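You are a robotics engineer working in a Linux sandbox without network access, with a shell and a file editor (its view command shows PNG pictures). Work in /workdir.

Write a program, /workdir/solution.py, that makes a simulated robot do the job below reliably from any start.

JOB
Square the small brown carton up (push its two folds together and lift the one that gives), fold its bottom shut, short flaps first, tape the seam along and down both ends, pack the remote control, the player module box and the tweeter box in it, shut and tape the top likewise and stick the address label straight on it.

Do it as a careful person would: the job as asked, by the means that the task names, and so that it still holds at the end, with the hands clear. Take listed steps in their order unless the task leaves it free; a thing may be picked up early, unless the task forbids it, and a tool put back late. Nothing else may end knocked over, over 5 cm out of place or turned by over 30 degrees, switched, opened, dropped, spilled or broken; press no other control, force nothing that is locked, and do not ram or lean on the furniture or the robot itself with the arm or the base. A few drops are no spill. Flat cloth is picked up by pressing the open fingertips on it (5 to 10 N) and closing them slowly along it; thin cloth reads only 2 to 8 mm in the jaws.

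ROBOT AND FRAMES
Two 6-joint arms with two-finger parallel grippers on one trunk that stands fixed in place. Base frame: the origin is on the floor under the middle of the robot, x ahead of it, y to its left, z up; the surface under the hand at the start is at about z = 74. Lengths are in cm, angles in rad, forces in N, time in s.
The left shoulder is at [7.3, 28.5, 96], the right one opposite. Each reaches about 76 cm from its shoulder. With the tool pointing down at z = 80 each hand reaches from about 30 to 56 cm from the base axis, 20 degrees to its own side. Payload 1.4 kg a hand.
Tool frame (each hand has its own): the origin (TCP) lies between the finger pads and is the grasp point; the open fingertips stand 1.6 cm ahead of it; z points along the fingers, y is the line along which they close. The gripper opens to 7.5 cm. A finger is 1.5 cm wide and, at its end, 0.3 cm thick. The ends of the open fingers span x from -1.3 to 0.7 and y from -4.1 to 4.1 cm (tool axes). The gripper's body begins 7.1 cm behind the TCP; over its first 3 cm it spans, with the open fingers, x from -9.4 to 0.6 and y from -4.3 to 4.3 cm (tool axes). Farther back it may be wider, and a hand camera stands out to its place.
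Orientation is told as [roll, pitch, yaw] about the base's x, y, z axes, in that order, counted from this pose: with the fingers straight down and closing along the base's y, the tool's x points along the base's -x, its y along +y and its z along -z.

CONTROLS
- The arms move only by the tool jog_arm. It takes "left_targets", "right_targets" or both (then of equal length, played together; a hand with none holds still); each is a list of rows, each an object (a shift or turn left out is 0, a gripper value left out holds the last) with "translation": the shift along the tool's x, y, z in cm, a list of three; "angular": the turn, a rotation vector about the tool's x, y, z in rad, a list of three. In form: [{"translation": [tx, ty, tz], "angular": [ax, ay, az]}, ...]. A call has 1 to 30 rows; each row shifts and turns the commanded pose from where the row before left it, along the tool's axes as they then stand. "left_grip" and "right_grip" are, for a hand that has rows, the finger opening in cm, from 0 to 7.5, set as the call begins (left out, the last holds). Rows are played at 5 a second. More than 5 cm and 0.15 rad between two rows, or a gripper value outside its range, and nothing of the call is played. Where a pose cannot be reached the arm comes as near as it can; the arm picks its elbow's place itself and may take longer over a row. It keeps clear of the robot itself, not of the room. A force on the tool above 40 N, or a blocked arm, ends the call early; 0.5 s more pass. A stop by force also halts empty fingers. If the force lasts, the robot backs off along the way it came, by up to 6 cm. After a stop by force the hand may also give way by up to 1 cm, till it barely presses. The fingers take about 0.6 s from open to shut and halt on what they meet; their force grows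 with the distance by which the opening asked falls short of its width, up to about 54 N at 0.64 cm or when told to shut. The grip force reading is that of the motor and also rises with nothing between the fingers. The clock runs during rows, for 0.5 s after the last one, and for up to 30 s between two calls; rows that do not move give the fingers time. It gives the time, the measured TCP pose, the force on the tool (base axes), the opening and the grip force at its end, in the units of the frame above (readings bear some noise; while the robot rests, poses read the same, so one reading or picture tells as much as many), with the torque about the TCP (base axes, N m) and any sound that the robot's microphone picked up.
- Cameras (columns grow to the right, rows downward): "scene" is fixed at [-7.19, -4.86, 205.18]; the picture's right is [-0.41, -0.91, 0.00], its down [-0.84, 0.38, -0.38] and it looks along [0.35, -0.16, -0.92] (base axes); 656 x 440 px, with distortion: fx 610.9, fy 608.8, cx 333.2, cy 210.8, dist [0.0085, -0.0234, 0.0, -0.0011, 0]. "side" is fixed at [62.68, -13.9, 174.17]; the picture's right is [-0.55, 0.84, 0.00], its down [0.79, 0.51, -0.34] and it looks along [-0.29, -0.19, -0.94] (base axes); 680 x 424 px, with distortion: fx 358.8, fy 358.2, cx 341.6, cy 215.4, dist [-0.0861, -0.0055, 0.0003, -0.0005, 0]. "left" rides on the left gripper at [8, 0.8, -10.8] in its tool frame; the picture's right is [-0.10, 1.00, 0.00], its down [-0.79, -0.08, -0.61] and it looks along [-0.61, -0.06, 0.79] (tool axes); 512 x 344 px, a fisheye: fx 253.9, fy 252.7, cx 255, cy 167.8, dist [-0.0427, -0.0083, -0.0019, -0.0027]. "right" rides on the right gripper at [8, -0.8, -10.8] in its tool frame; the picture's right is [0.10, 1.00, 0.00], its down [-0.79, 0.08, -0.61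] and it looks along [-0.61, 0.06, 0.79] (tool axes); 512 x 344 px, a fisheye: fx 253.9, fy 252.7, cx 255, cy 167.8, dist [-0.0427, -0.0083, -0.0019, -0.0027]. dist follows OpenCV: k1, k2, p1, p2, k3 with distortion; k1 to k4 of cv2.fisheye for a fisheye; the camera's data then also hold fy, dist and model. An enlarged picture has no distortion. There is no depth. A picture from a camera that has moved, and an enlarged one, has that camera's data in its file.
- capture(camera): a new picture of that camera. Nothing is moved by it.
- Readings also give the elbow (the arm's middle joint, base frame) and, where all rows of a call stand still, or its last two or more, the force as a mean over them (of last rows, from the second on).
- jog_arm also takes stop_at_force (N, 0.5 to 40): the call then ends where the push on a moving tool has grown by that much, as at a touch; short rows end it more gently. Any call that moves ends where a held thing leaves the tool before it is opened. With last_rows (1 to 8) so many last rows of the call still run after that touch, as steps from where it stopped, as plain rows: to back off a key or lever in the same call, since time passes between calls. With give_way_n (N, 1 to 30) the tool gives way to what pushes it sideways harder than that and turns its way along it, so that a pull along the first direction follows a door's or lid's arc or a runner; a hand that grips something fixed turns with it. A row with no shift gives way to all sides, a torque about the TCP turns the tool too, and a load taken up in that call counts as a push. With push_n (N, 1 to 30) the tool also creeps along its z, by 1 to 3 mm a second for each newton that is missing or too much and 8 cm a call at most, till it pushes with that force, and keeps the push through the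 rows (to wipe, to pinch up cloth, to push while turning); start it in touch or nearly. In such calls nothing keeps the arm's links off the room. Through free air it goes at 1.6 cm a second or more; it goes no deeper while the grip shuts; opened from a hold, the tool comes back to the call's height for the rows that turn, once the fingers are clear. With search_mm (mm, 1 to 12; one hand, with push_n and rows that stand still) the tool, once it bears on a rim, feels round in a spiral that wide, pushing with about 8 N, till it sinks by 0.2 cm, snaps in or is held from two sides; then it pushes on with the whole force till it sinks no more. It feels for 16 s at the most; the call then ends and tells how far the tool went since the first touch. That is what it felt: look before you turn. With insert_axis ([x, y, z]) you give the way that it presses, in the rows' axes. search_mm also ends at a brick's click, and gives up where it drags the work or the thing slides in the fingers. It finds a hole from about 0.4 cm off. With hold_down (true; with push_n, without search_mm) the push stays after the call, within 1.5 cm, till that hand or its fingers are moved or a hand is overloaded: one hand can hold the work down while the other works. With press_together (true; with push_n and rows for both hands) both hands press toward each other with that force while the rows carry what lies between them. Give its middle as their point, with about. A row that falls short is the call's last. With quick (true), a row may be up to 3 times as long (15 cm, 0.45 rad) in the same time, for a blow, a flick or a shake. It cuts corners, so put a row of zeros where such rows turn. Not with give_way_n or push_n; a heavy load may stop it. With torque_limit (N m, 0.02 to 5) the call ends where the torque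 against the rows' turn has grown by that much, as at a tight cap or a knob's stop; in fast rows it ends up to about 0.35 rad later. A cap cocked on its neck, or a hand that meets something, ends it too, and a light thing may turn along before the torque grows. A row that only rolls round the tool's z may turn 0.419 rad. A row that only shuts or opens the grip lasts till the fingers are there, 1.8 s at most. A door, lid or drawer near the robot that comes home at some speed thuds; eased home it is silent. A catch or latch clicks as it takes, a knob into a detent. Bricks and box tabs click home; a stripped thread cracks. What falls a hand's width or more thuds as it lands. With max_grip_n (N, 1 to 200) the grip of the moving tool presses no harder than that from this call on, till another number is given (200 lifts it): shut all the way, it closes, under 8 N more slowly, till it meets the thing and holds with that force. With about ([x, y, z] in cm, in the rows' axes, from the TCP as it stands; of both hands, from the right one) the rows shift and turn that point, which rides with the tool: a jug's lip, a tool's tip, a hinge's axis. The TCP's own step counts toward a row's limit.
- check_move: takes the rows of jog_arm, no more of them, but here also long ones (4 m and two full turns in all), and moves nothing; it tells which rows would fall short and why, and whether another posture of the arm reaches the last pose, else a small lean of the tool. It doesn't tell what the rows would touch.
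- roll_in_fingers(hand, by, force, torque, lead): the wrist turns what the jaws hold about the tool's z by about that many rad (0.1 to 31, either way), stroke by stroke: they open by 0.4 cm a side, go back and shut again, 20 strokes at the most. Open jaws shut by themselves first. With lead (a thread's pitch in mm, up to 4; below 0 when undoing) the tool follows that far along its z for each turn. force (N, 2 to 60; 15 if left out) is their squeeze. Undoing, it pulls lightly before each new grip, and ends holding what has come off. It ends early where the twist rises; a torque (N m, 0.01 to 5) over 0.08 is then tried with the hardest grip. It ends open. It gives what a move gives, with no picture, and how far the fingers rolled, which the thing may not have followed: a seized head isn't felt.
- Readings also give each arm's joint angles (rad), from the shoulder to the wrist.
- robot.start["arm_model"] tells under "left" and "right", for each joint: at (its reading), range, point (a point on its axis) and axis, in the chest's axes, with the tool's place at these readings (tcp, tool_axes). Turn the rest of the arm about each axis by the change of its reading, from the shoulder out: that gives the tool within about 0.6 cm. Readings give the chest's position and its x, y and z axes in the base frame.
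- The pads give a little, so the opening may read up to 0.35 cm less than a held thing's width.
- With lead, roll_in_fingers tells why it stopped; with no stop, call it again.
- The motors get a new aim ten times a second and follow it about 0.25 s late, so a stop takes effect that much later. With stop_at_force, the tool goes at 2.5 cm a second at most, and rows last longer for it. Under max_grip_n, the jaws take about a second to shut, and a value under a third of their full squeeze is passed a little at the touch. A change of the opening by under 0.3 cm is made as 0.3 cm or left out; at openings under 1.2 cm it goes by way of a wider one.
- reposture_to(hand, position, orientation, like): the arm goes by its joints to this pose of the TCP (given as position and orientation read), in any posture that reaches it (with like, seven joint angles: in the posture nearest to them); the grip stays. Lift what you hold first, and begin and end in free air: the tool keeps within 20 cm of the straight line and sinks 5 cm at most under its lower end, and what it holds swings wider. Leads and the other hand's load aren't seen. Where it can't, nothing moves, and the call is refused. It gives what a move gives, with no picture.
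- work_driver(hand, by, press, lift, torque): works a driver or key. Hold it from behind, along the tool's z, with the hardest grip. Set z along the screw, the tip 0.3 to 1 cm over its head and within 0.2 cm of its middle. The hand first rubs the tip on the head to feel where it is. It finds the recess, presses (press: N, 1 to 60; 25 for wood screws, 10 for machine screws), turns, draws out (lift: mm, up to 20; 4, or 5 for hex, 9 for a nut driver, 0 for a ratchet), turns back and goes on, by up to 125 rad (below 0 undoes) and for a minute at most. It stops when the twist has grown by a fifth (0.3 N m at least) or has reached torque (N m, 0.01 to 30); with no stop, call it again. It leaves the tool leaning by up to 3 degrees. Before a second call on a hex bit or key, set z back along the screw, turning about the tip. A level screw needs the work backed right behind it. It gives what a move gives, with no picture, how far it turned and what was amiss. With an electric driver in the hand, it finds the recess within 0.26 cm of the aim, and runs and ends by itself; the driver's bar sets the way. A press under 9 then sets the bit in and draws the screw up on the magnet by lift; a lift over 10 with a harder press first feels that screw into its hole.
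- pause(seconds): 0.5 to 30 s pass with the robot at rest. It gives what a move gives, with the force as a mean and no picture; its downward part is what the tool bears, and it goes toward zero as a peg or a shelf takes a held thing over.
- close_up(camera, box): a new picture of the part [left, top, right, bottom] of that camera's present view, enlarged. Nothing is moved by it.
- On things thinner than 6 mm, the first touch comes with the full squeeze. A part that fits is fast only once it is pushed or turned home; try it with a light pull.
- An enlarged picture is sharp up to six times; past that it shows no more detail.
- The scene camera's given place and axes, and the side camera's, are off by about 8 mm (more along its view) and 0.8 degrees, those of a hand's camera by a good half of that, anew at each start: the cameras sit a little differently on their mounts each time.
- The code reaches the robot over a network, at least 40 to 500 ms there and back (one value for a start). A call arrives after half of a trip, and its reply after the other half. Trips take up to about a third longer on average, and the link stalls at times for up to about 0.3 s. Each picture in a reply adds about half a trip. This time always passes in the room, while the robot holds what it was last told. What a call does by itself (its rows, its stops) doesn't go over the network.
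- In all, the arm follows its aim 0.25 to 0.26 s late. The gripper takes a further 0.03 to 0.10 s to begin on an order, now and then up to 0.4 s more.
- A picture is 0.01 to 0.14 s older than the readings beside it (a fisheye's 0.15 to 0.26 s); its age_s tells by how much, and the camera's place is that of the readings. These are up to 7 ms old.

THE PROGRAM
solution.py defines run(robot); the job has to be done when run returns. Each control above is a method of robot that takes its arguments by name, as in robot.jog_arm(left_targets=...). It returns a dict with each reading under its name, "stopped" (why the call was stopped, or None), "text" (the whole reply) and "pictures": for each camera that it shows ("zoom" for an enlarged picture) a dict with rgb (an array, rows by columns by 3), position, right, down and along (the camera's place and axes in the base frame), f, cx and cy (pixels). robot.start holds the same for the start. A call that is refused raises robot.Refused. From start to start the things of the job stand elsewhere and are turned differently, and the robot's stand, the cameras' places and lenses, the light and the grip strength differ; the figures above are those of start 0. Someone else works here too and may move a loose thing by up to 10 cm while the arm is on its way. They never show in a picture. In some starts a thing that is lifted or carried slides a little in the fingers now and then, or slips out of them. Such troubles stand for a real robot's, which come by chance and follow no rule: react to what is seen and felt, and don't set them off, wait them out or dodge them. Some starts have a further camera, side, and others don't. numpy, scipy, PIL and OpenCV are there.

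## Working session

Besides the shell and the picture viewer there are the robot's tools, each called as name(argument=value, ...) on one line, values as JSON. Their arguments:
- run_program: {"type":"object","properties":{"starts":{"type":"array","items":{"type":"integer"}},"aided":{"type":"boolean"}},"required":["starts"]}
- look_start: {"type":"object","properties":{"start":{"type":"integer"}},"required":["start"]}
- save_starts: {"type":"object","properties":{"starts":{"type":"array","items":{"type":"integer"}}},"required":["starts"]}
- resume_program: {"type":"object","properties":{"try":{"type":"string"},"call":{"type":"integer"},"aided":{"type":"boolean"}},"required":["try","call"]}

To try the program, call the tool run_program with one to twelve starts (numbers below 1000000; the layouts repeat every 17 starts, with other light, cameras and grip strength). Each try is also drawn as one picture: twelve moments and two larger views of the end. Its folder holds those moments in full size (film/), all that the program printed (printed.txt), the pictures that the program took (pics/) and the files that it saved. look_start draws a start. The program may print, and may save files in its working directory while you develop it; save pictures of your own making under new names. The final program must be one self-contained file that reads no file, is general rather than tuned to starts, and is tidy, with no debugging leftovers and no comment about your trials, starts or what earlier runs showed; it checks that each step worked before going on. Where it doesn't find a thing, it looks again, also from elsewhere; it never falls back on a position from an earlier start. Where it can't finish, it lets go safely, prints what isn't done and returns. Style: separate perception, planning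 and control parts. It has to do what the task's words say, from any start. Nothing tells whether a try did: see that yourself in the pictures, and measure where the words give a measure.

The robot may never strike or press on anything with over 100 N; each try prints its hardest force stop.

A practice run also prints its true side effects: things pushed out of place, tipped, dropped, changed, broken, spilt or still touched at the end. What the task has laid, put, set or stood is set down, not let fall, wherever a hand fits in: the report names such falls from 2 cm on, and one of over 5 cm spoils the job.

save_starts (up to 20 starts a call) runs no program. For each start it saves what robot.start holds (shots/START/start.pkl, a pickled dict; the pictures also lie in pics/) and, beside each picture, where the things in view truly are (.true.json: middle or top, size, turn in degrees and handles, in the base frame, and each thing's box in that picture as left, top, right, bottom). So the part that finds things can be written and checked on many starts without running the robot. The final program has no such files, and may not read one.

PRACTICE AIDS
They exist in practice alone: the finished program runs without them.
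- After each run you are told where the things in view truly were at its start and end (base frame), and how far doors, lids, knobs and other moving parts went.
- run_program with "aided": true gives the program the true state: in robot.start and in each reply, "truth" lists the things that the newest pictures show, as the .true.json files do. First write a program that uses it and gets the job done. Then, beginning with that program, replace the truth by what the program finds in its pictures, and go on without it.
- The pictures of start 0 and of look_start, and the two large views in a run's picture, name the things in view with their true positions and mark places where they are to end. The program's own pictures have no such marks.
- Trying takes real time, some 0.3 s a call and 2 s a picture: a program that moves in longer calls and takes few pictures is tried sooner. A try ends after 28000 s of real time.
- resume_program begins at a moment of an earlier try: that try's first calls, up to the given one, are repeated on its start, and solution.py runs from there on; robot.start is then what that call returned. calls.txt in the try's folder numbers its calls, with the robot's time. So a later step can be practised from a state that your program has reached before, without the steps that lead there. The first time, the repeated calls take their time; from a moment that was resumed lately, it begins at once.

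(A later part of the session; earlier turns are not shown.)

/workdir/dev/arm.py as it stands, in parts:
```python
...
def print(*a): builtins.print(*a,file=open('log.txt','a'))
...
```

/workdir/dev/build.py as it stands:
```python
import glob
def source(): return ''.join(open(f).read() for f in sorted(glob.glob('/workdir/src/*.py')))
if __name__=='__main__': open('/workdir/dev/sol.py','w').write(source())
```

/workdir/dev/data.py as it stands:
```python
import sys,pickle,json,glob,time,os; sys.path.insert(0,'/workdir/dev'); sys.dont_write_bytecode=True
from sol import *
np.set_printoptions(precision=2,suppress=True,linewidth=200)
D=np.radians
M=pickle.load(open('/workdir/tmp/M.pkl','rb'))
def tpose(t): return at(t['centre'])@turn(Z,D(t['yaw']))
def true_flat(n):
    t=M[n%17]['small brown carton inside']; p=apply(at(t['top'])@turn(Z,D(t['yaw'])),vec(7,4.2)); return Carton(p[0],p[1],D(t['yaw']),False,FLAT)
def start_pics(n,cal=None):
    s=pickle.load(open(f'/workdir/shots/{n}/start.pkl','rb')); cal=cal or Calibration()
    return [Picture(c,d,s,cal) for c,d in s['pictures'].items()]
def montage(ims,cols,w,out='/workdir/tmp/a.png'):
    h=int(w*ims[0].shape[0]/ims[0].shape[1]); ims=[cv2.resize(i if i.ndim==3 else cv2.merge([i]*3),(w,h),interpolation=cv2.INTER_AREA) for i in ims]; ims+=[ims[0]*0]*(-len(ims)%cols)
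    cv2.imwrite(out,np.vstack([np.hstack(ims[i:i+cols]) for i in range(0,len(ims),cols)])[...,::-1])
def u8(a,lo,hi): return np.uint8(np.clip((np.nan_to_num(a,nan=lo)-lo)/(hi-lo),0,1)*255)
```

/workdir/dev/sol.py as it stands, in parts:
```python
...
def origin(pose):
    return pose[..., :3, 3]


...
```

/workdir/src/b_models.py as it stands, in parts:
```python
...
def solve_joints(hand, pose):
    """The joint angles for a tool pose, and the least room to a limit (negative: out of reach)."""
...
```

```bash
cd /workdir; cat dev/arm.py; echo ------; cat dev/dcal.py; echo -----; cat dev/last.sh dev/zooms.sh tmp/mont.py; echo ----; cat tmp/f1.py | head -120
```

```text
import numpy as np, pickle, os
from geo import *
np.set_printoptions(precision=2,suppress=True,linewidth=200)
H=('left','right'); K=vec(80,80,80,10,10,10)
import builtins
def print(*a): builtins.print(*a,file=open('log.txt','a'))
class Bot:
    def __init__(s,robot,state=None):
        s.robot=robot; s.n=0; s.r=dict(robot.start); s.truth={}; s.log=[]
        s.cmd={}; s.off={h:np.zeros(6) for h in H}; s.bias={h:np.eye(4) for h in H}; s.aim={}; s.w={h:np.zeros(6) for h in H}
        if state: s.__dict__.update(state)
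        else:
            for h in H: s.cmd[h]=s.read(h); s.aim[h]=s.read(h)
        s._take(robot.start)
    def state(s): return {k:v for k,v in s.__dict__.items() if k not in('robot','log')}
    def mark(s,name=''):
        pickle.dump(s.state(),open(f'state_{s.n}.pkl','wb')); print('MARK',name,'call',s.n,'t',s.r['clock'])
    def _take(s,r):
        if 'left_position' in r: s.r={k:v for k,v in r.items() if k!='pictures'}
        s.fresh={t['name'].replace('small brown carton','C').strip():t for t in r.get('truth',[])}; s.truth.update(s.fresh)
    def call(s,name,**k):
        s.n+=1
        r=getattr(s.robot,name)(**k); s._take(r)
        extra=[l for l in r.get('text','').splitlines() if l.strip() and not l.startswith(('clock','left_','right_','chest','left joints','right joints','truth','truly'))]
        if extra and name not in('capture','close_up'): print(s.n,'TEXT',' / '.join(extra)[:400])
        return r
    def read(s,h): return pose(s.r[h+'_position'],rpy2R(s.r[h+'_orientation']))
    def true(s,h): return fk(h,ik(h,s.read(h))[0]+s.off[h])
    def tocmd(s,h,T,w=None):
        T0=T
        for k in range(60):
            q,m=ik(h,T); qc=q-s.off[h]+s.flex(h,q,w); ax=hdir(q[0]+np.pi/2)
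            if qc[3]>1.52 or q[2]<.3: d=-ax
            elif qc[3]<-1.52: d=ax
            elif abs(qc[5])>2.04: d=-np.sign(qc[5])*T[:3,2]
            else: break
            p=app(T,TIP); R=rot(d*.015)@T[:3,:3]; T=pose(p-R@TIP,R)
        if k and getattr(s,'warned',-1)!=s.n: print(s.n,'UNREACHABLE, turned',round(k*.015,2),h,T0[:3,3],ik(h,T0)[0]); s.warned=s.n
        return inv(s.bias[h])@fk(h,qc)
    def flex(s,h,q,w):
        if w is None: return 0
        d=jac(h,q).T@w/K
        return d
    def learn(s,h,g=.5):
        D=inv(s.bias[h]@s.cmd[h])@s.read(h); s.bias[h]=s.bias[h]@s.cmd[h]@interp(np.eye(4),D,g)@inv(s.cmd[h])
    def angles(s):
        nm=lambda k:''.join('K' if w=='back' else w[0].upper() if i==0 else w[0] for i,w in enumerate(k.split()[1:3]))
        return ' '.join(f"{nm(k)}={t['now']:.0f}" for k,t in sorted(s.truth.items()) if 'now' in t and k in s.fresh and abs(t['now'])>.6 and 'back wall' not in k)
    def q(s,h): return canon(h,s.r[h+'_joint angles'])
    def force(s,h): return np.array(s.r[h+'_ft_force'])
    def err(s,h):
        A=s.true(h); B=s.aim[h]; return A[:3,3]-B[:3,3], np.degrees(rotvec(A[:3,:3]@B[:3,:3].T))
    def show(s,tag,hs=H):
        print(s.n,tag,'|'.join(f" {h[0]} p{s.true(h)[:3,3].round(1)} e{s.err(h)[0].round(1)} a{np.linalg.norm(s.err(h)[1]):.1f} F{s.force(h).round()} g{s.r[h+'_grip_width']:.1f}" for h in hs), s.r.get('sound',''),s.angles())
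    def play(s,paths,grip={},**k):
        """paths: hand -> list of poses, one a row"""
        n=max(len(p) for p in paths.values()); r=None
        for i in range(0,n,30):
            a=dict(k); way={}
            for h,p in paths.items():
                p=list(p)+[p[-1]]*(n-len(p)); rows=[]
                way[h]=[s.cmd[h]]
                for T in p[i:i+30]:
                    if isinstance(T,tuple): T,s.w[h]=T
                    s.aim[h]=T; T=s.tocmd(h,T,s.w[h]); way[h].append(T)
                    D=inv(s.cmd[h])@T; s.cmd[h]=T
                    rows.append({'translation':D[:3,3].tolist(),'angular':rotvec(D[:3,:3]).tolist()})
                a[h+'_targets']=rows
                if h in grip: a[h+'_grip']=grip[h]
            r=s.call('jog_arm',**a)
            if not r['stopped']: pickle.dump({h:(s.bias[h]@s.cmd[h],s.read(h),r[h+'_ft_force'],r[h+'_torque']) for h in H},open('hist.pkl','ab'))
            if r['stopped']:
                for h in paths:
                    now=inv(s.bias[h])@s.read(h); C=[interp(A,B,x) for A,B in zip(way[h],way[h][1:]) for x in np.linspace(0,1,11)]
                    s.cmd[h]=min(C,key=lambda T:np.linalg.norm(T[:3,3]-now[:3,3])+10*np.linalg.norm(T[:3,:3]-now[:3,:3]))
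                    q=ik(h,s.bias[h]@s.cmd[h])[0]+s.off[h]; s.aim[h]=fk(h,q-s.flex(h,ik(h,s.true(h))[0],s.w[h]))
                print('STOP',r['stopped'][:90])
                break
        return r
    def move(s,goals,step=4.,turn=.12,grip={},hold=0,**k):
        """goals: hand -> pose or list of waypoints (same count)"""
        goals={h:(g if isinstance(g,list) else [g]) for h,g in goals.items()}
        cur={h:(s.aim[h],s.w[h]) for h in goals}; paths={h:[] for h in goals}
        for i in range(max(len(g) for g in goals.values())):
            nx={h:g[min(i,len(g)-1)] for h,g in goals.items()}
            nx={h:g if isinstance(g,tuple) else (g,cur[h][1]) for h,g in nx.items()}
            n=1
            for h in goals:
                A,B=s.tocmd(h,*cur[h]),s.tocmd(h,*nx[h])
                n=max(n,int(np.ceil(max(np.linalg.norm(A[:3,3]-B[:3,3])/step,np.linalg.norm(rotvec(A[:3,:3].T@B[:3,:3]))/turn)-1e-6)))
            for h in goals: paths[h]+=[(interp(cur[h][0],nx[h][0],x),cur[h][1]*(1-x)+nx[h][1]*x) for x in np.arange(1,n+1)/n]
            cur=nx
        for h in goals: paths[h]+=[cur[h]]*hold
        return s.play(paths,grip,**k)
    def grip(s,h,w,**k): return s.play({h:[s.aim[h]]*2},{h:w},**k)
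    def repose(s,h,T):
        q,m=ik(h,T)
        r=s.call('reposture_to',hand=h,position=T[:3,3].tolist(),orientation=R2rpy(T[:3,:3]).tolist(),like=[float(x) for x in uncanon(h,q)]); s.cmd[h]=inv(s.bias[h])@T; s.aim[h]=s.true(h); return r
    def snap(s,c):
        r=s.call('capture',camera=c); return Cam(r['pictures'][c])
    def zoom(s,c,P,rad):
        cam=Cam(s.robot.start['pictures'][c]) if not hasattr(s,'cams') else s.cams[c]
        uv=cam.project(P); w=rad*cam.fx/np.linalg.norm(P-cam.T[:3,3]); Hh,W=cam.rgb.shape[:2]
        b=[max(0,uv[0]-w*1.3),max(0,uv[1]-w),min(W,uv[0]+w*1.3),min(Hh,uv[1]+w)]
        r=s.call('close_up',camera=c,box=[int(x) for x in b]); return Cam(r['pictures']['zoom'])
def down(p,yaw=0,tilt=0,roll=0):
    """tool pointing down, body toward yaw; tilt>0 points the fingers outward along yaw"""
    return pose(p,rot(Z*yaw)@rot(-Y*tilt)@rot(X*roll)@R0)
def begin(robot,frm=None):
    if frm:
        b=Bot(robot,pickle.load(open(f'/workdir/runs/{frm[0]}/state_{frm[1]}.pkl','rb')))
    else:
        b=Bot(robot); b.cams={c:Cam(p) for c,p in robot.start['pictures'].items() if c in('scene','side')}
    return b
TIP=vec(-.3,0,1.6)
def push(T,F,at=TIP):
    """pose with the force F (base axes) exerted at the tool point at"""
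    F=np.asarray(F,float); return (T,np.r_[F,np.cross(T[:3,:3]@at/100,F)])
ROLLER=vec(14.15,-5.05,0)
def gun_frame(t): return pose([*t['centre'][:2],76.9],rot(Z*np.radians(t['yaw'])))
def gun_grip(x,tau,dz=-.6): return down([x,-1.65,dz],0,tau)
def gun_pose(p,s,gam):
    """roller centre p, travel direction s, gun x at gam (deg) from -s toward up"""
    g=np.radians(gam); x=-np.cos(g)*s+np.sin(g)*Z; z=np.cross(-s,Z); R=np.column_stack([x,np.cross(z,x),z]); return pose(p-R@ROLLER,R)
def look(h,c,p,up=Z):
    """tool pose that puts the hand camera at c looking at p"""
    s=1 if h=='left' else -1
    M=pose([8,.8*s,-10.8],np.column_stack([[-.1*s,1,0],[-.79,-.08*s,-.61],[-.61,-.06*s,.79]])); u,_,vt=np.linalg.svd(M[:3,:3]); M[:3,:3]=u@vt
    a=unit(np.asarray(p)-c); r=unit(np.cross(a,up)); return pose(c,np.column_stack([r,np.cross(a,r),a]))@inv(M)
def closeup(b,h,P,rad):
    """enlarged picture of hand camera h around P"""
    c=b.snap(h); uv=c.project(P); w=rad*c.fx/np.linalg.norm(P-c.T[:3,3])
    box=[max(0,uv[0]-w*1.3),max(0,uv[1]-w),min(512,uv[0]+w*1.3),min(344,uv[1]+w)]
    if box[2]-box[0]>20 and box[3]-box[1]>20: return Cam(b.call('close_up',camera=h,box=[int(x) for x in box])['pictures']['zoom'])
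def gun_gripR(x,tau,dz=-.6): return down([x,-1.65,dz],np.pi,-tau)
def best_look(h,c,p):
    a=unit(np.asarray(p)-c); C=[look(h,c,p,rot(a*t)@Z) for t in np.linspace(-np.pi,np.pi,36)]
    return max(C,key=lambda T:ik(h,T)[1])
def up(z): return pose([0,0,z])
def joint_path(b,h,T,n=12):
    q0=ik(h,b.aim[h])[0]; q1=ik(h,T)[0]; return [fk(h,q0+(q1-q0)*x) for x in np.arange(1,n+1)/n]
COM=vec(1.5,-.3,0); GW=4.3
def gun_load(G,Tg,F=np.zeros(3)):
    """tool pose and wrench for gun pose G with force F exerted at the roller"""
    T=G@Tg; w=GW*Z; p=T[:3,3]
    return (T,np.r_[w+F,np.cross(app(G,COM)-p,w)/100+np.cross(app(G,ROLLER)-p,F)/100])
def lying_frame(b):
    t=b.truth['C right wall']; ax=np.array(t['axis']); v=-unit([ax[0],ax[1],0]); u=np.cross(v,Z)
    return pose(vec(*t['pivot'][:2],74)-10*u,np.column_stack([u,v,Z]))
def place(F,p,R,at=TIP):
    """tool pose with tool point at on p, both p and R given in frame F"""
    return F@pose(np.asarray(p,float)-R@at,R)
def ori(yaw,tilt=0,lean=0): return down([0,0,0],np.radians(yaw),tilt,lean)[:3,:3]
def felt(b,h,at=TIP):
    """force exerted, from the joints' deflection"""
    R=b.read(h); qc,qr=ik(h,b.bias[h]@b.cmd[h])[0],ik(h,R)[0]; J=jac(h,qr,app(R,at))[:3]; W=np.diag([1,1,1,3,3,3.])
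    return np.linalg.lstsq(W@J.T,W@((qc-qr)*K),rcond=None)[0]
def tube_frame(b):
    """centre of the tube; x to the right wall, y to the top flaps, z to the back wall"""
    T=b.truth; c=lambda k:np.array(T['C '+k]['centre']); pv=lambda k:np.array(T['C '+k]['pivot'])
    u=unit(c('right wall')-c('left wall')); w=-unit(T['C right wall']['axis']); n=unit(np.cross(u,w))
    return pose((c('right wall')+c('left wall'))/2,np.column_stack([np.cross(w,n),w,n]))
def tube_state(b):
    C=tube_frame(b); y=C[:3,1]; yaw=np.arctan2(C[1,0],C[0,0]); v=hdir(yaw+np.pi/2)
    return C[:3,3],yaw,np.degrees(np.arctan2(-y[2],y@v))
def pinch(c,yaw,gap,f,fz=0,tilt=.3):
    F=pose(c,rot(Z*yaw)); u=F[:3,0]
    return {h:push(place(F,[s*(10.3+gap),0,0],ori(90,tilt,s*.6)),-s*f*u+fz*Z) for h,s in(('left',-1),('right',1))}
def seq(L): return {h:[g[h] for g in L] for h in L[0]}

def check(b,goals):
    a={}
    for h,T in goals.items():
        T=T[0] if isinstance(T,tuple) else T
        D=inv(b.cmd[h])@b.tocmd(h,T); a[h+'_targets']=[{'translation':D[:3,3].tolist(),'angular':rotvec(D[:3,:3]).tolist()}]
    return b.call('check_move',**a)
def top_frame(b,h=4.9):
    c,yaw,a=tube_state(b); return pose(c+h*Z,rot(Z*yaw))
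def report(b,t):
    b.snap('side'); c,yw,a=tube_state(b); F=top_frame(b)
    print(b.n,t,c.round(1),round(np.degrees(yw)),'roll',round(a),b.angles(),*[app(inv(F),app(b.true(h),TIP)).round(1) for h in H],*[(felt(b,h)@rot(Z*yw)).round(1) for h in H])
def corner(F,lam,phi,s=-1,du=7.5,r=4.2,back=0):
    Hn=pose([0,-7.15,0],rot(-X*phi)); return F@Hn@pose([s*du,0,r],tool([-s*np.sin(lam),0,-np.cos(lam)],[s*np.cos(lam),0,-np.sin(lam)]))@up(-back)
FLIP=pose([0,0,0],rot(Z*np.pi)); O=np.zeros(6)
_report=report
def brief(b,t):
    b.snap('side'); c,yw,a=tube_state(b); F=top_frame(b)
    A=' '.join(x for x in b.angles().split() if x[1]=='b' or x[1]=='t' and abs(int(x[3:]))>5 or x[:2]=='Lw' and abs(int(x[3:])-90)>3)
    print(b.n,t,c.round(1),round(np.degrees(yw)),round(a),A,*[app(inv(F),app(b.true(h),TIP)).round(1) for h in H],*[(felt(b,h)@rot(Z*yw)).round() for h in H])
HEEL=vec(.7,0,1.6)
def shut_long(F,th,f=0,out=0,dz=0,r=5.7,du=1.8,tilt=1.):
    t=np.radians(th); n=vec(0,-np.cos(t),np.sin(t)); p=vec(-du,-7.15+r*np.sin(t),r*np.cos(t)+dz)+n*(.25+.3*np.cos(t)+out)
    return {h:push(place(G,p,ori(0,tilt),HEEL),-f*G[:3,:3]@n,HEEL) for h,G in(('left',F),('right',F@FLIP))}
def gunlog(b,t,Tg,F):
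    b.snap('side'); g=b.truth['red tape gun']; c,yw,a=tube_state(b); F=top_frame(b); G=b.true('right')@inv(Tg)
    A=' '.join(x for x in b.angles().split() if x[1]=='b' and x[3:]!='90' or x[1]=='t' and abs(int(x[3:]))>5)
    print(b.n,t,c.round(1),round(np.degrees(yw)),round(a),A,'rol',app(inv(F),app(G,ROLLER)).round(1),'dc',((g['centre']-G[:3,3])@F[:3,:3]).round(1),'tilt',g.get('tilt'),'F',(b.force('right')@F[:3,:3]).round(),[k for k in b.fresh if 'tape' in k and 'gun' not in k],b.r.get('sound',''))
------
# development calibration against the true carton pose
from geo import *
from scipy.optimize import least_squares
from scipy.ndimage import map_coordinates as mc
def feats(rgb):
    l=np.log(cv2.GaussianBlur(rgb.astype(np.float32),(0,0),.8)+4); R,G,B=l[...,0],l[...,1],l[...,2]
    return (G-B)-.3*(R-B), R-B, l.mean(-1)
def outline(F):
    segs=[((-10.1,-4.6),(-10.1,4.6),.0,.75,(-1,0)),((24.1,-4.6),(24.1,4.6),.45,1.3,(1,0))]
    for s in(1,-1):
        segs+=[((-9,s*11.9),(3,s*11.9),0,.4,(0,s)),((5,s*11.9),(23,s*11.9),.9,1.3,(0,s)),((-9.85,s*5.5),(-9.85,s*11),0,.75,(-1,0)),((23.85,s*5.5),(23.85,s*11),.45,1.3,(1,0))]
    P=[];Q=[];N=[]
    for a,b,z0,z1,n in segs:
        for t in np.linspace(0,1,int(np.hypot(a[0]-b[0],a[1]-b[1])*1.5)):
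            p=np.array(a)*(1-t)+np.array(b)*t; P.append([*p,z0]);Q.append([*p,z1]);N.append([*n,0])
    return app(F,P),app(F,Q),np.array(N)@F[:3,:3].T
def match(c,ft,F,T,rng):
    y,sat,lum=ft; P0,P1,N=outline(F)
    facing=((T[:3,3]-P0)*N).sum(1)>0; P=np.where(facing[:,None],P0,P1)
    uv=c.project(P,T); t=c.project(P+np.cross(N,Z)*.1,T)-uv; n=np.stack([t[:,1],-t[:,0]],1); n/=np.linalg.norm(n,axis=1,keepdims=True)
    n*=np.sign((n*(c.project(P+N*.1,T)-uv)).sum(1))[:,None]
    s=np.arange(-rng-4,rng+4.1,.5); S=uv[:,None]+n[:,None]*s[None,:,None]
    g=lambda im:mc(im,[S[...,1],S[...,0]],order=1,cval=-1)
    v=g(y); ok=(g(sat)>.25)
    k=np.r_[np.ones(7),0,-np.ones(7)]/7
    d=np.array([np.correlate(a,k,'same') for a in v]); okk=np.array([np.convolve(a,np.ones(15),'same')>14.5 for a in ok])
    d[~okk]=0; i=d.argmax(1); good=d.max(1)>.025
    return P[good],S[np.arange(len(S)),i][good],n[good]
def calibrate(h,data,F):
    mount=inv(data[0]['read'])@data[0]['cam'].T
    for d in data: d['q']=ik(h,d['read'])[0]; d['ft']=feats(d['cam'].rgb)
    model=lambda x,d: fk(h,d['q']+x[:6])@pose(x[6:9],rot(x[9:12]))@mount
    pri=np.r_[.005,.005,.005,.04,.04,.06,[.4]*3,[.008]*3]; x=np.zeros(12)
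    for rng in (30,20,10,5,3):
        obs=[match(d['cam'],d['ft'],F,model(x,d),rng) for d in data]
        f=lambda x:np.r_[np.concatenate([((d['cam'].project(P,model(x,d))-E)*n).sum(1) for d,(P,E,n) in zip(data,obs)])*.3,x/pri]
        r=least_squares(f,x,loss='cauchy',f_scale=max(.7,rng/12)); x=r.x
    print(h,'cal',np.degrees(x[:6]),x[6:9],np.degrees(x[9:]),'res',np.median(np.abs(r.fun[:-12])/.3).round(2),len(r.fun))
    return x[:6],pose(x[6:9],rot(x[9:12]))@mount
def flat_frame(truth):
    ins=truth['C inside']; return pose([*ins['top'][:2],74],rot(Z*np.radians(ins['yaw'])))@pose([0,4.2,0])
-----
#!/bin/bash
r=$(ls -d /workdir/runs/* | sort -V | tail -1); echo $r; cat $r/log.txt | sed 's/\.\]/]/g; s/\. / /g; s/  */ /g; s/\[ /[/g; s/ \]/]/g' | cut -c1-${1:-220}
#!/bin/bash
r=$(ls -d /workdir/runs/* | sort -V | tail -1); python3 /workdir/tmp/mont.py /workdir/tmp/a.png ${1:-3} ${2:-500} $(ls $r/pics/*zoom.png)
import sys, cv2, numpy as np
def mont(files, out, cols=3, w=656):
    ims=[]
    for f in files:
        im=cv2.imread(f)
        if im is None: continue
        s=w/im.shape[1]; im=cv2.resize(im,(w,int(im.shape[0]*s)),interpolation=cv2.INTER_AREA if s<1 else cv2.INTER_CUBIC)
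        cv2.putText(im,'/'.join(f.split('/')[-3:]),(4,14),0,0.45,(0,255,255),1)
        ims.append(im)
    h=max(i.shape[0] for i in ims)
    ims=[np.pad(i,((0,h-i.shape[0]),(0,0),(0,0))) for i in ims]
    while len(ims)%cols: ims.append(np.zeros_like(ims[0]))
    cv2.imwrite(out,np.vstack([np.hstack(ims[i:i+cols]) for i in range(0,len(ims),cols)]))
if __name__=='__main__':
    mont(sys.argv[4:],sys.argv[1],int(sys.argv[2]),int(sys.argv[3]))
----
import sys,pickle,time; sys.path.insert(0,'/workdir/dev')
from sol import *
np.set_printoptions(precision=2,suppress=True,linewidth=200)
D=np.radians
def fam(*r):
    g=grid(*r); return posture(*g),np.array(g).T
def near(P,nom,k=1): return -k*distance(P,nom)[1]
def ops(cx,cy,yaw):
    L=Carton(cx,cy,yaw); F=L.foot; out={}
    P,g=fam(span(D(50),D(130),D(20)),span(-.2,.6,.2),span(-.6,.6,.2))
    out['squeeze']=({LEFT:Ways([F@tip_at(vec(-10.3,0,.3),P)],0,near(P,posture(QUARTER,0,-.4),2)),RIGHT:Ways([F@tip_at(vec(24.3,0,.3),P)],0,near(P,posture(QUARTER,0,0),2))},Boxes(),g)
    P,g=fam([QUARTER],span(-.3,.6,.1),[.5])
    out['sweep']=({RIGHT:Ways([F@tip_at(vec(10+11.8*np.cos(t),0,.3+11.8*np.sin(t)),P,vec(-.3,-2.25,1.6)) for t in(.6,1.57,2.35)],4.5,near(P,posture(QUARTER,.1,.5)))},Boxes(),g)
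    t,l,r=grid(span(.6,1.4,.1),span(.5,1.1,.15),span(-.6,.6,.3)); g=np.c_[t,l,r]
    out['roll']=({h:Ways([F@tip_at(vec(s*10.5,v,z),posture(QUARTER,t-a,s*l)@turn(Z,r)) for v,z,a in((0,7.4,0),(-4,15.5,1.25),(0,12,1.25))],0,-abs(l-.6)-abs(r)) for h,s in SIDE.items()},Boxes(),g)
    for nm,fl in(('B',0),('T',QUARTER)):
        C=Carton(cx,cy,yaw,True,QUARTER,(0,)*4+(fl,)*4); Hn=C.hinges(); T=C.top
        P,g=fam(span(D(30),D(150),D(20)),span(-.2,.8,.2),span(-.9,.9,.15)); Pw=attitude(T)@P
        def onflap(i,a,r): G=Hn[i]@turn(X,-a); return touch(apply(G,vec(0,-.2,r)),rotate(G,-Y),Pw)
        out['short'+nm]=({h:Ways([onflap(END[h],a,4.5) for a in(0,1,1.95)],0,near(P,posture(QUARTER,.2,s*.5))) for h,s in SIDE.items()},C.folded({1:2,3:2}).boxes(),g)
        Cs=C.folded({1:1.57,3:1.57})
        out['sym'+nm]=({h:Ways([onflap(i,a,5.5) for a in(.6,1.57)],0,near(P,posture(QUARTER,0,SIDE[h]*.6))) for h,i in((LEFT,NEAR),(RIGHT,FAR))},Cs.folded({0:1.57,2:1.57}).boxes(),g)
        lam,fl2=grid(span(.9,1.6,.1),[0,np.pi]); g=np.c_[lam,fl2]
        def corner(i,a,back=0): return Hn[i]@turn(X,-a)@shift(-8.6,0,5.2)@posture(0,lam)@turn(Z,fl2)@shift(z=-back)
        W=lambda i:Ways([corner(i,0,5),corner(i,0),corner(i,1.1)],2,-abs(lam-1.2))
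        out['nearL'+nm]=({LEFT:W(NEAR)},Boxes(),g); out['farR'+nm]=({RIGHT:W(FAR)},Boxes(),g)
        y,l=grid(span(-.5,.5,.1),span(-.4,.4,.1)); g=np.c_[y,l]
        out['slant'+nm]=({RIGHT:Ways([T@shift(0,1.5,z)@turn(Z,y)@turn(X,l)@tip_at(vec(-5.5),posture(0,-.68)) for z in(0,9)],0,-abs(y)-abs(l),slack=np.full(25,1.5)+np.r_[[9]*16,[0]*9])},Cs.boxes(),g)
        y,l=grid(span(-.1,.1,.1),span(-.2,.6,.1)); g=np.c_[y,l]
        out['twotip'+nm]=({RIGHT:Ways([T@tip_at(vec(0,1.3,z),posture(QUARTER+y,l)) for z in(0,9)],7.5,-abs(y)-abs(l-.1))},Cs.boxes(),g)
        tau,gam,g2=grid(span(-.1,.4,.1),D(span(-110,-80,10)),D(span(-110,-50,15))); g=np.c_[tau,gam,g2]
        Tg=shift(-3.6,HANDLE_Y,-.6)@posture(np.pi,-tau)
        G=lambda u,z,ga:T@shift(u,0,z)@turn(Y,-ga)@turn(X,QUARTER)@at(-ROLLER)
        out['gun'+nm]=({RIGHT:Ways([G(14,-5,gam)@Tg,G(11.6,-5,gam)@Tg,G(8,2.5,gam)@Tg,G(-3,1.2,g2)@Tg],2.2,-abs(tau))},Cs.folded({0:1.57,2:1.57}).boxes(),g)
    return out
if __name__=='__main__':
  first=True
  for cx,cy in((42,-3),(40,-12),(40,-20),(36,-12),(36,-18),(36,-24),(32,-14),(32,-20)):
    for yaw in(-75,-90,-105,-120):
        o=ops(cx,cy,D(yaw))
        if first: print(' '*13,*[k.rjust(7) for k in o]); first=False
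        print(f'{cx:3} {cy:4} {yaw:4}',*[f'{choose(w,b)[1]:7.1f}' for w,b,g in o.values()])
```

View /workdir/start0/pics/000_scene.png

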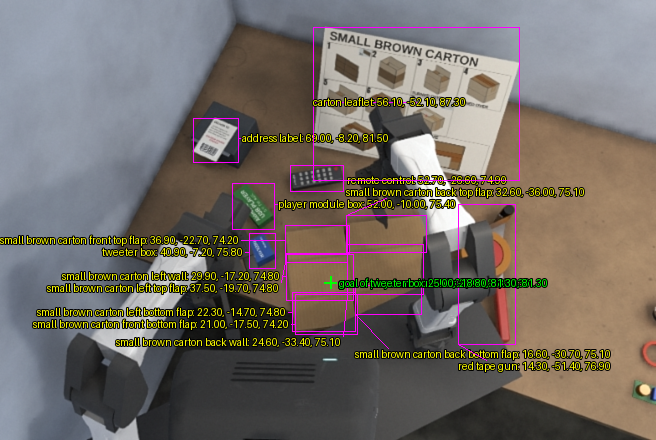

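View /workdir/start0/pics/000_side.png

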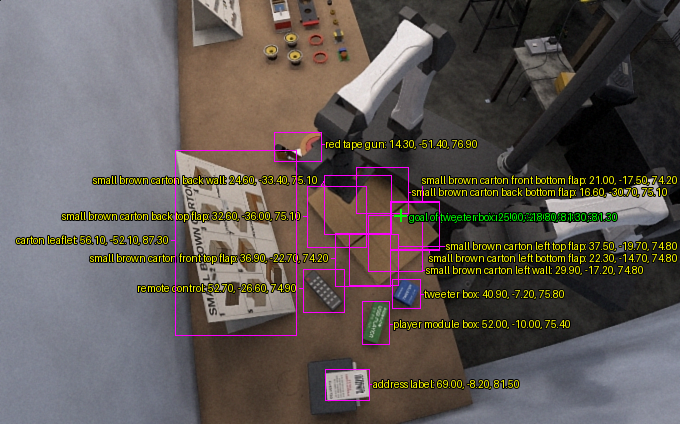

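View /workdir/start0/pics/000_left.png

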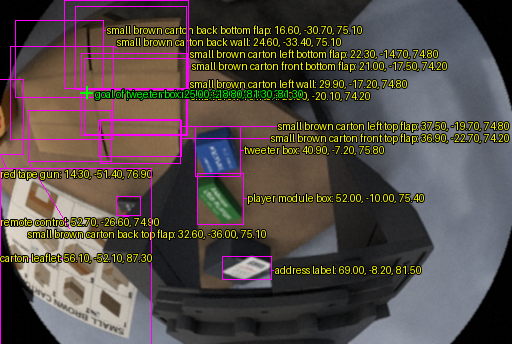

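```bash
cd /workdir; cat dev/dry.py; cat solution.py | head -60; ls runs | tail -5; ls runs/045* runs/044* | head -40; head -30 runs/045*/calls.txt | cut -c1-150; cat tmp/c2.py; python3 - <<'E'
import pickle
s=pickle.load(open('shots/0/start.pkl','rb'))
print({k:(v if k not in('pictures','arm_model','text') else '..') for k,v in s.items()})
print({k:(v if k!='rgb' else v.shape) for k,v in s['pictures']['left'].items()})
M=pickle.load(open('tmp/M.pkl','rb'))
for k,v in M[0].items():
    if 'carton' not in k or 'leaflet' in k or 'inside' in k or 'right wall' in k: print(k,{a:b for a,b in v.items() if a not in('name','box')})
E
```

```text
import sys,pickle,json,glob,runpy,os
sys.path.insert(0,'/workdir/dev')
from geo import *
class Fake:
    class Refused(Exception): pass
    def __init__(s,n,frm=None):
        s.start=pickle.load(open(f'/workdir/shots/{n}/start.pkl','rb')); s.start['truth']=list(pickle.load(open('/workdir/tmp/M.pkl','rb'))[n%17].values())
        if frm: s.start.update(pickle.load(open(frm,'rb'))['r'])
        s.r={k:v for k,v in s.start.items() if k!='pictures'}; s.r['stopped']=None
        s.T={h:pose(s.r[h+'_position'],rpy2R(s.r[h+'_orientation'])) for h in('left','right')}
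    def rep(s):
        for h,T in s.T.items(): s.r[h+'_position']=list(T[:3,3]); s.r[h+'_orientation']=list(R2rpy(T[:3,:3])); s.r[h+'_joint angles']=uncanon(h,ik(h,T)[0])
        return dict(s.r)
    def jog_arm(s,**k):
        for h in s.T:
            for r in k.get(h+'_targets',[]):
                assert np.linalg.norm(r['translation'])<=5 and np.linalg.norm(r['angular'])<=.15,r
                s.T[h]=s.T[h]@pose(r['translation'],rot(r['angular']))
        return s.rep()
    def reposture_to(s,hand,position,orientation,like=None): s.T[hand]=pose(position,rpy2R(orientation)); return s.rep()
    def check_move(s,**k): return {'stopped':None}
    def pause(s,**k): return s.rep()
    def capture(s,camera): return {'pictures':{camera:s.start['pictures'][camera]},'stopped':None}
    def close_up(s,camera,box): return {'pictures':{'zoom':s.start['pictures'][camera]},'stopped':None}
os.makedirs('/workdir/tmp/dry',exist_ok=True); os.chdir('/workdir/tmp/dry')
import dcal; dcal.calibrate=lambda h,d,F:(np.zeros(6),np.eye(4))
import arm; arm.print=print; arm.Bot.show=lambda *a,**k:None
g=runpy.run_path('/workdir/solution.py'); f=g.get('FROM')
g['run'](Fake(int(sys.argv[1]),f and f'/workdir/runs/{f[0]}/state_{f[1]}.pkl'))
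import sys; sys.path.insert(0,'/workdir/dev'); sys.dont_write_bytecode=True
from arm import *
from body import audit
FROM=('044_start12',305)
def lab(b,t):
    b.snap('side'); l=b.truth['address label']; F=top_frame(b)
    print(b.n,t,app(inv(F),l['centre']).round(1),l['yaw'],l['tilt'],l['foot_top_z'],'C',F[:2,3].round(1),*[app(inv(F),app(b.true(h),TIP)).round(1) for h in H],'address label' in b.fresh)
def run(robot):
    b=begin(robot,FROM); b.snap('side'); F=top_frame(b)
    R=tool(unit(Y-Z*np.tan(.5)),X); P=lambda v,z: place(F,[-2,v,z],R); Q=lambda v,z,f=0: push(place(F,[-2,v,z],ori(125,.4,.5)),-f*Z)
    print(audit({'left':P(-3,.9),'right':Q(2,0)}))
    b.move({'left':[up(10)@b.aim['left'],P(-3,8)],'right':[down([40,-30,104],0,.4)]}); lab(b,'over')
    for z in(5,3,1.6,1.0): b.move({'left':P(-3,z)},step=.6); lab(b,z)
    b.snap('left'); b.zoom('side',F[:3,3],14); b.mark()
    b.move({'right':Q(2,4)}); b.move({'right':Q(2,.2,5)},step=.6); lab(b,'pressed')
    b.grip('left',.8); lab(b,'open'); b.move({'left':P(-7,1.6)},step=.5); lab(b,'back'); b.snap('left'); b.zoom('side',F[:3,3],14)
    b.move({'left':[P(-8,10),down([30,25,105],0,.2)]}); lab(b,'away')
    for v in(4,-4): b.move({'right':Q(v,.2,5)},step=.6); lab(b,v)
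    b.move({'right':Q(-4,6)}); b.move({'right':down([36,-28,105],0,.3)}); lab(b,'done'); b.zoom('side',F[:3,3],14); b.mark()
043_start3
043_start4
043_start5
044_start12
045_start12
runs/044_start12:
calls.txt
film
film.png
hist.pkl
log.txt
pics
printed.txt
solution.py
state_284.pkl
state_292.pkl
state_305.pkl

runs/045_start12:
calls.txt
film
film.png
hist.pkl
log.txt
pics
printed.txt
solution.py
state_318.pkl
state_337.pkl
1 1.6 s jog_arm
2 2.0 s capture
3 5.3 s jog_arm
4 5.8 s capture
5 7.5 s jog_arm
6 7.9 s capture
7 11.6 s jog_arm
8 12.1 s capture
9 15.2 s jog_arm
10 15.6 s capture
11 19.1 s jog_arm
12 21.8 s jog_arm
13 22.2 s capture
14 25.6 s jog_arm
15 26.0 s capture
16 27.7 s jog_arm
17 28.1 s capture
18 31.9 s jog_arm
19 32.3 s capture
20 35.5 s jog_arm
21 35.9 s capture
22 40.1 s jog_arm
23 40.6 s capture
24 41.2 s capture
25 42.5 s jog_arm
26 45.7 s jog_arm
27 47.8 s jog_arm
28 51.3 s jog_arm
29 55.1 s jog_arm
30 55.5 s capture
import sys; sys.path.insert(0,'/workdir/dev')
from data import *
ims=[]
def err(x,P,per=2*np.pi): return f'{norm(x[:2]-origin(P)[:2]):4.1f}/{np.degrees(wrap(x[2]-heading(P),per)):3.0f}'
for n in map(int,sys.argv[1:]):
    t0=time.time(); T=M[n%17]; ps=start_pics(n); ps=[p for p in ps if p.camera not in HANDS]; o=Overview(ps); out=[]
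    x,s=o.match(LEAFLET_PATTERN,D(span(-170,-55,3))); Lf=on_table(*x)
    out.append(f'leaf {s:.2f} '+(err(x,tpose(T['carton leaflet'])@shift(y=-9.5)) if 'carton leaflet' in T else '   ?    '))
    LB=standing(Lf@turn(X,-LEAFLET_LEAN),LEAFLET); o=Overview(ps,LB)
    tb,d=o.table(); out.append(f'tab {origin(tb)[:2].round()} {np.degrees(heading(tb)):.0f} {d}')
    x,s=o.match(FLAT_PATTERN,D(span(-210,-33,3))); out.append(f'flat {s:.2f} '+err(x,true_flat(n).foot))
    x,s=o.match(GUN_PATTERN,D(span(-180,174,6))); out.append(f'gun {s:.2f} '+(err(x,tpose(T['red tape gun'])) if 'red tape gun' in T else '   ?    '))
    x,s=o.match(LABEL_PATTERN,D(span(-180,170,10))); out.append(f'lab {s:.2f} '+err(x,tpose(T['address label'])@turn(Z,QUARTER)))
    loc=apply(inverse(tb),MAP); ok=(loc[...,0]>2)&(loc[...,1]>2)&(loc[...,1]<d-2)&(standing(on_table(*x)@shift(2.),FEEDER+[3,0,0]).gap(MAP+Z)>0)&(MAP[...,1]>-60)
    for g in GOODS:
        x,s=o.match(goods_pattern(g),D(span(0,170,10)),ok); out.append(f'{g[0]} {s:.2f} '+err(x,tpose(T[g])@turn(Z,QUARTER*(g[0]=='r')),np.pi/(1+(g[0]=='t'))))
    print(n,'|'.join(out),round(time.time()-t0,1))
    p=ps[1]; im=p.rgb.copy()
    for P in(apply(tb,np.array([[100,0,0],[50,0,0],[0,0,0],[0,d,0],[50,d,0],[100,d,0]])),apply(LB.poses[0],np.array([[1,0,1],[1,0,-1],[-1,0,-1],[-1,0,1],[1,0,1]])*LEAFLET/2),apply(TRUNK.poses[0],np.array([[1,1,1],[1,-1,1],[1,-1,-1],[1,-1,1],[-1,-1,1],[-1,1,1],[1,1,1]])*TRUNK.sizes[0]/2)):
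        cv2.polylines(im,[np.int32(p.project(P))],False,(0,255,0),1)
    ims.append(im)
montage(ims[:12],4,420)
{'stopped': None, 'text': '..', 'clock': 0.0, 'left_position': [27.35, 1.76, 95.6], 'left_orientation': [0.0, -0.007, -0.002], 'left_ft_force': [-0.3, 0.5, -0.4], 'left_torque': [-0.01, 0.0, -0.01], 'left_grip_width': 7.51, 'left_grip_force': 0.1, 'left_joint angles': [0.834, 0.424, 0.0, 1.401, 1.311, 1.576, 0.833], 'left_elbow': [14.72, 20.49, 120.1], 'right_position': [27.61, -34.72, 97.86], 'right_orientation': [0.005, -0.002, 0.007], 'right_ft_force': [-0.1, 0.8, 0.4], 'right_torque': [0.01, 0.01, 0.03], 'right_grip_width': 7.51, 'right_grip_force': 0.0, 'right_joint angles': [-0.182, -0.031, 0.0, 1.861, 1.311, 1.566, -0.188], 'right_elbow': [7.2, -30.22, 122.41], 'chest position': [0.0, 0.01, 96.0], 'chest axes': [[1.0, 0.0, 0.0], [0.0, 1.0, 0.0], [0.0, 0.0, 1.0]], 'pictures': '..', 'arm_model': '..'}
{'position': array([ 19.3 ,   2.58, 106.32]), 'right': array([0.1008, 0.9949, 0.0016]), 'down': array([ 0.7824, -0.0803,  0.6177]), 'along': array([ 0.6146, -0.061 , -0.7864]), 'f': 253.9, 'cx': 255.0, 'cy': 167.8, 'fy': 252.7, 'dist': array([-0.0427, -0.0083, -0.0019, -0.0027]), 'model': 'fisheye', 'age_s': 0.227, 'rgb': (344, 512, 3)}
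remote control {'centre': [52.7, -26.6, 74.9], 'size': [4.2, 12.5, 1.9], 'yaw': 166.0, 'tilt': 0, 'foot_top_z': [74.0, 75.9]}
small brown carton inside {'top': [25.0, -18.8, 81.3], 'size': [18.8, 12.8], 'yaw': -108.0}
player module box {'centre': [52.0, -10.0, 75.4], 'size': [10.5, 4.2, 2.8], 'yaw': 14.0, 'tilt': 0, 'foot_top_z': [74.0, 76.8]}
tweeter box {'centre': [40.9, -7.2, 75.8], 'size': [5.6, 5.2, 3.6], 'yaw': -176.0, 'tilt': 0, 'foot_top_z': [74.0, 77.6]}
address label {'centre': [69.0, -8.2, 81.5], 'size': [6.2, 10.0, 0.0], 'yaw': -141.0, 'tilt': 0, 'foot_top_z': [81.4, 81.6]}
red tape gun {'centre': [14.3, -51.4, 76.9], 'size': [30.7, 12.5, 5.8], 'yaw': -26.0, 'tilt': 0, 'foot_top_z': [74.0, 79.8], 'handles': [[5.1, -48.8, 76.9]]}
carton leaflet {'centre': [56.1, -52.1, 87.3], 'size': [42.0, 19.3, 26.5], 'yaw': -128.0, 'tilt': 0, 'foot_top_z': [74.0, 100.5]}
```

```bash
cd /workdir; python3 dev/build.py; cat > tmp/h.py <<'E'
import sys; sys.path.insert(0,'/workdir/dev')
from data import *
import glob
R=[]
for f in sorted(glob.glob('/workdir/runs/043*/hist.pkl')):
    L=[]
    with open(f,'rb') as g:
        while True:
            try: L.append(pickle.load(g))
            except EOFError: break
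    print(f,len(L))
    for h in HANDS:
        qc=np.array([solve_joints(h,l[h][0])[0] for l in L]); qr=np.array([solve_joints(h,l[h][1])[0] for l in L])
        if f.endswith('3/hist.pkl'):
            for i in range(1,min(len(L),10)):
                if abs(qc[i]-qc[i-1]).max()>.01: print(h[0],(qc[i]-qc[i-1]).round(2),np.degrees(qr[i]-qc[i]).round(2),(origin(L[i][h][1])-origin(L[i][h][0])).round(2))
E
python3 tmp/h.py; python3 - <<'E'
import pickle
for n in (0,1,2,3,20,33):
    s=pickle.load(open(f'/workdir/shots/{n}/start.pkl','rb')); print(n,s['left_position'],s['left_orientation'],s['right_position'],s['right_orientation'],s['chest position'],list(s['pictures']), s['pictures']['scene']['position'],s['pictures']['scene']['f'])
print(s['text'][:1500])
E
```

```text
0 [27.35, 1.76, 95.6] [0.0, -0.007, -0.002] [27.61, -34.72, 97.86] [0.005, -0.002, 0.007] [0.0, 0.01, 96.0] ['scene', 'right', 'left', 'side'] [ -7.19  -4.86 205.18] 610.9
1 [26.79, 5.1, 99.14] [-0.011, 0.0, -0.002] [33.87, -20.15, 95.44] [0.007, 0.003, 0.0] [-0.0, 0.01, 96.0] ['scene', 'right', 'left', 'side'] [ 31.25   4.31 178.84] 485.7
2 [31.8, 34.9, 95.46] [-0.003, 0.0, -0.007] [27.18, 1.87, 95.32] [-0.007, 0.002, 0.005] [0.01, -0.0, 95.99] ['scene', 'right', 'left', 'side'] [  1.9    9.92 177.75] 538.1
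3 [26.98, -3.24, 95.68] [-0.011, 0.005, -0.003] [30.84, -32.77, 101.4] [0.005, 0.0, 0.007] [-0.0, 0.0, 95.99] ['scene', 'right', 'left', 'side'] [ 7.8700e+00 -1.3000e-01  2.0572e+02] 610.9
20 [27.04, -3.16, 95.68] [-0.009, 0.002, -0.004] [32.85, -41.97, 95.47] [0.005, -0.002, -0.003] [-0.01, 0.01, 96.01] ['scene', 'right', 'left', 'side'] [ 45.12 -18.98 175.77] 454.1
33 [26.99, 4.3, 95.57] [-0.014, -0.004, -0.003] [39.85, -30.0, 95.57] [0.009, 0.002, 0.0] [-0.02, -0.0, 95.99] ['scene', 'right', 'left', 'side'] [ 25.04 -10.98 174.81] 610.9
clock: 0.0
left_position: [26.99, 4.3, 95.57]
left_orientation: [-0.014, -0.004, -0.003]
left_ft_force: [-0.3, -0.1, 0.5]
left_torque: [-0.03, -0.02, -0.01]
left_grip_width: 7.5
left_grip_force: 0.1
left_joint angles: [0.789, 0.335, 0.0, 1.529, 1.267, 1.564, 0.785]
left_elbow: [13.5, 22.41, 120.9]
right_position: [39.85, -30.0, 95.57]
right_orientation: [0.009, 0.002, 0.0]
right_ft_force: [-0.1, 0.0, -1.0]
right_torque: [0.0, 0.01, -0.03]
right_grip_width: 7.5
right_grip_force: 0.0
right_joint angles: [-0.003, 0.431, 0.0, 1.395, 1.316, 1.562, -0.003]
right_elbow: [19.0, -29.99, 119.99]
chest position: [-0.02, -0.0, 95.99]
chest axes: [[1.0, 0.0, 0.0], [0.0, 1.0, 0.0], [0.0, 0.0, 1.0]]
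```

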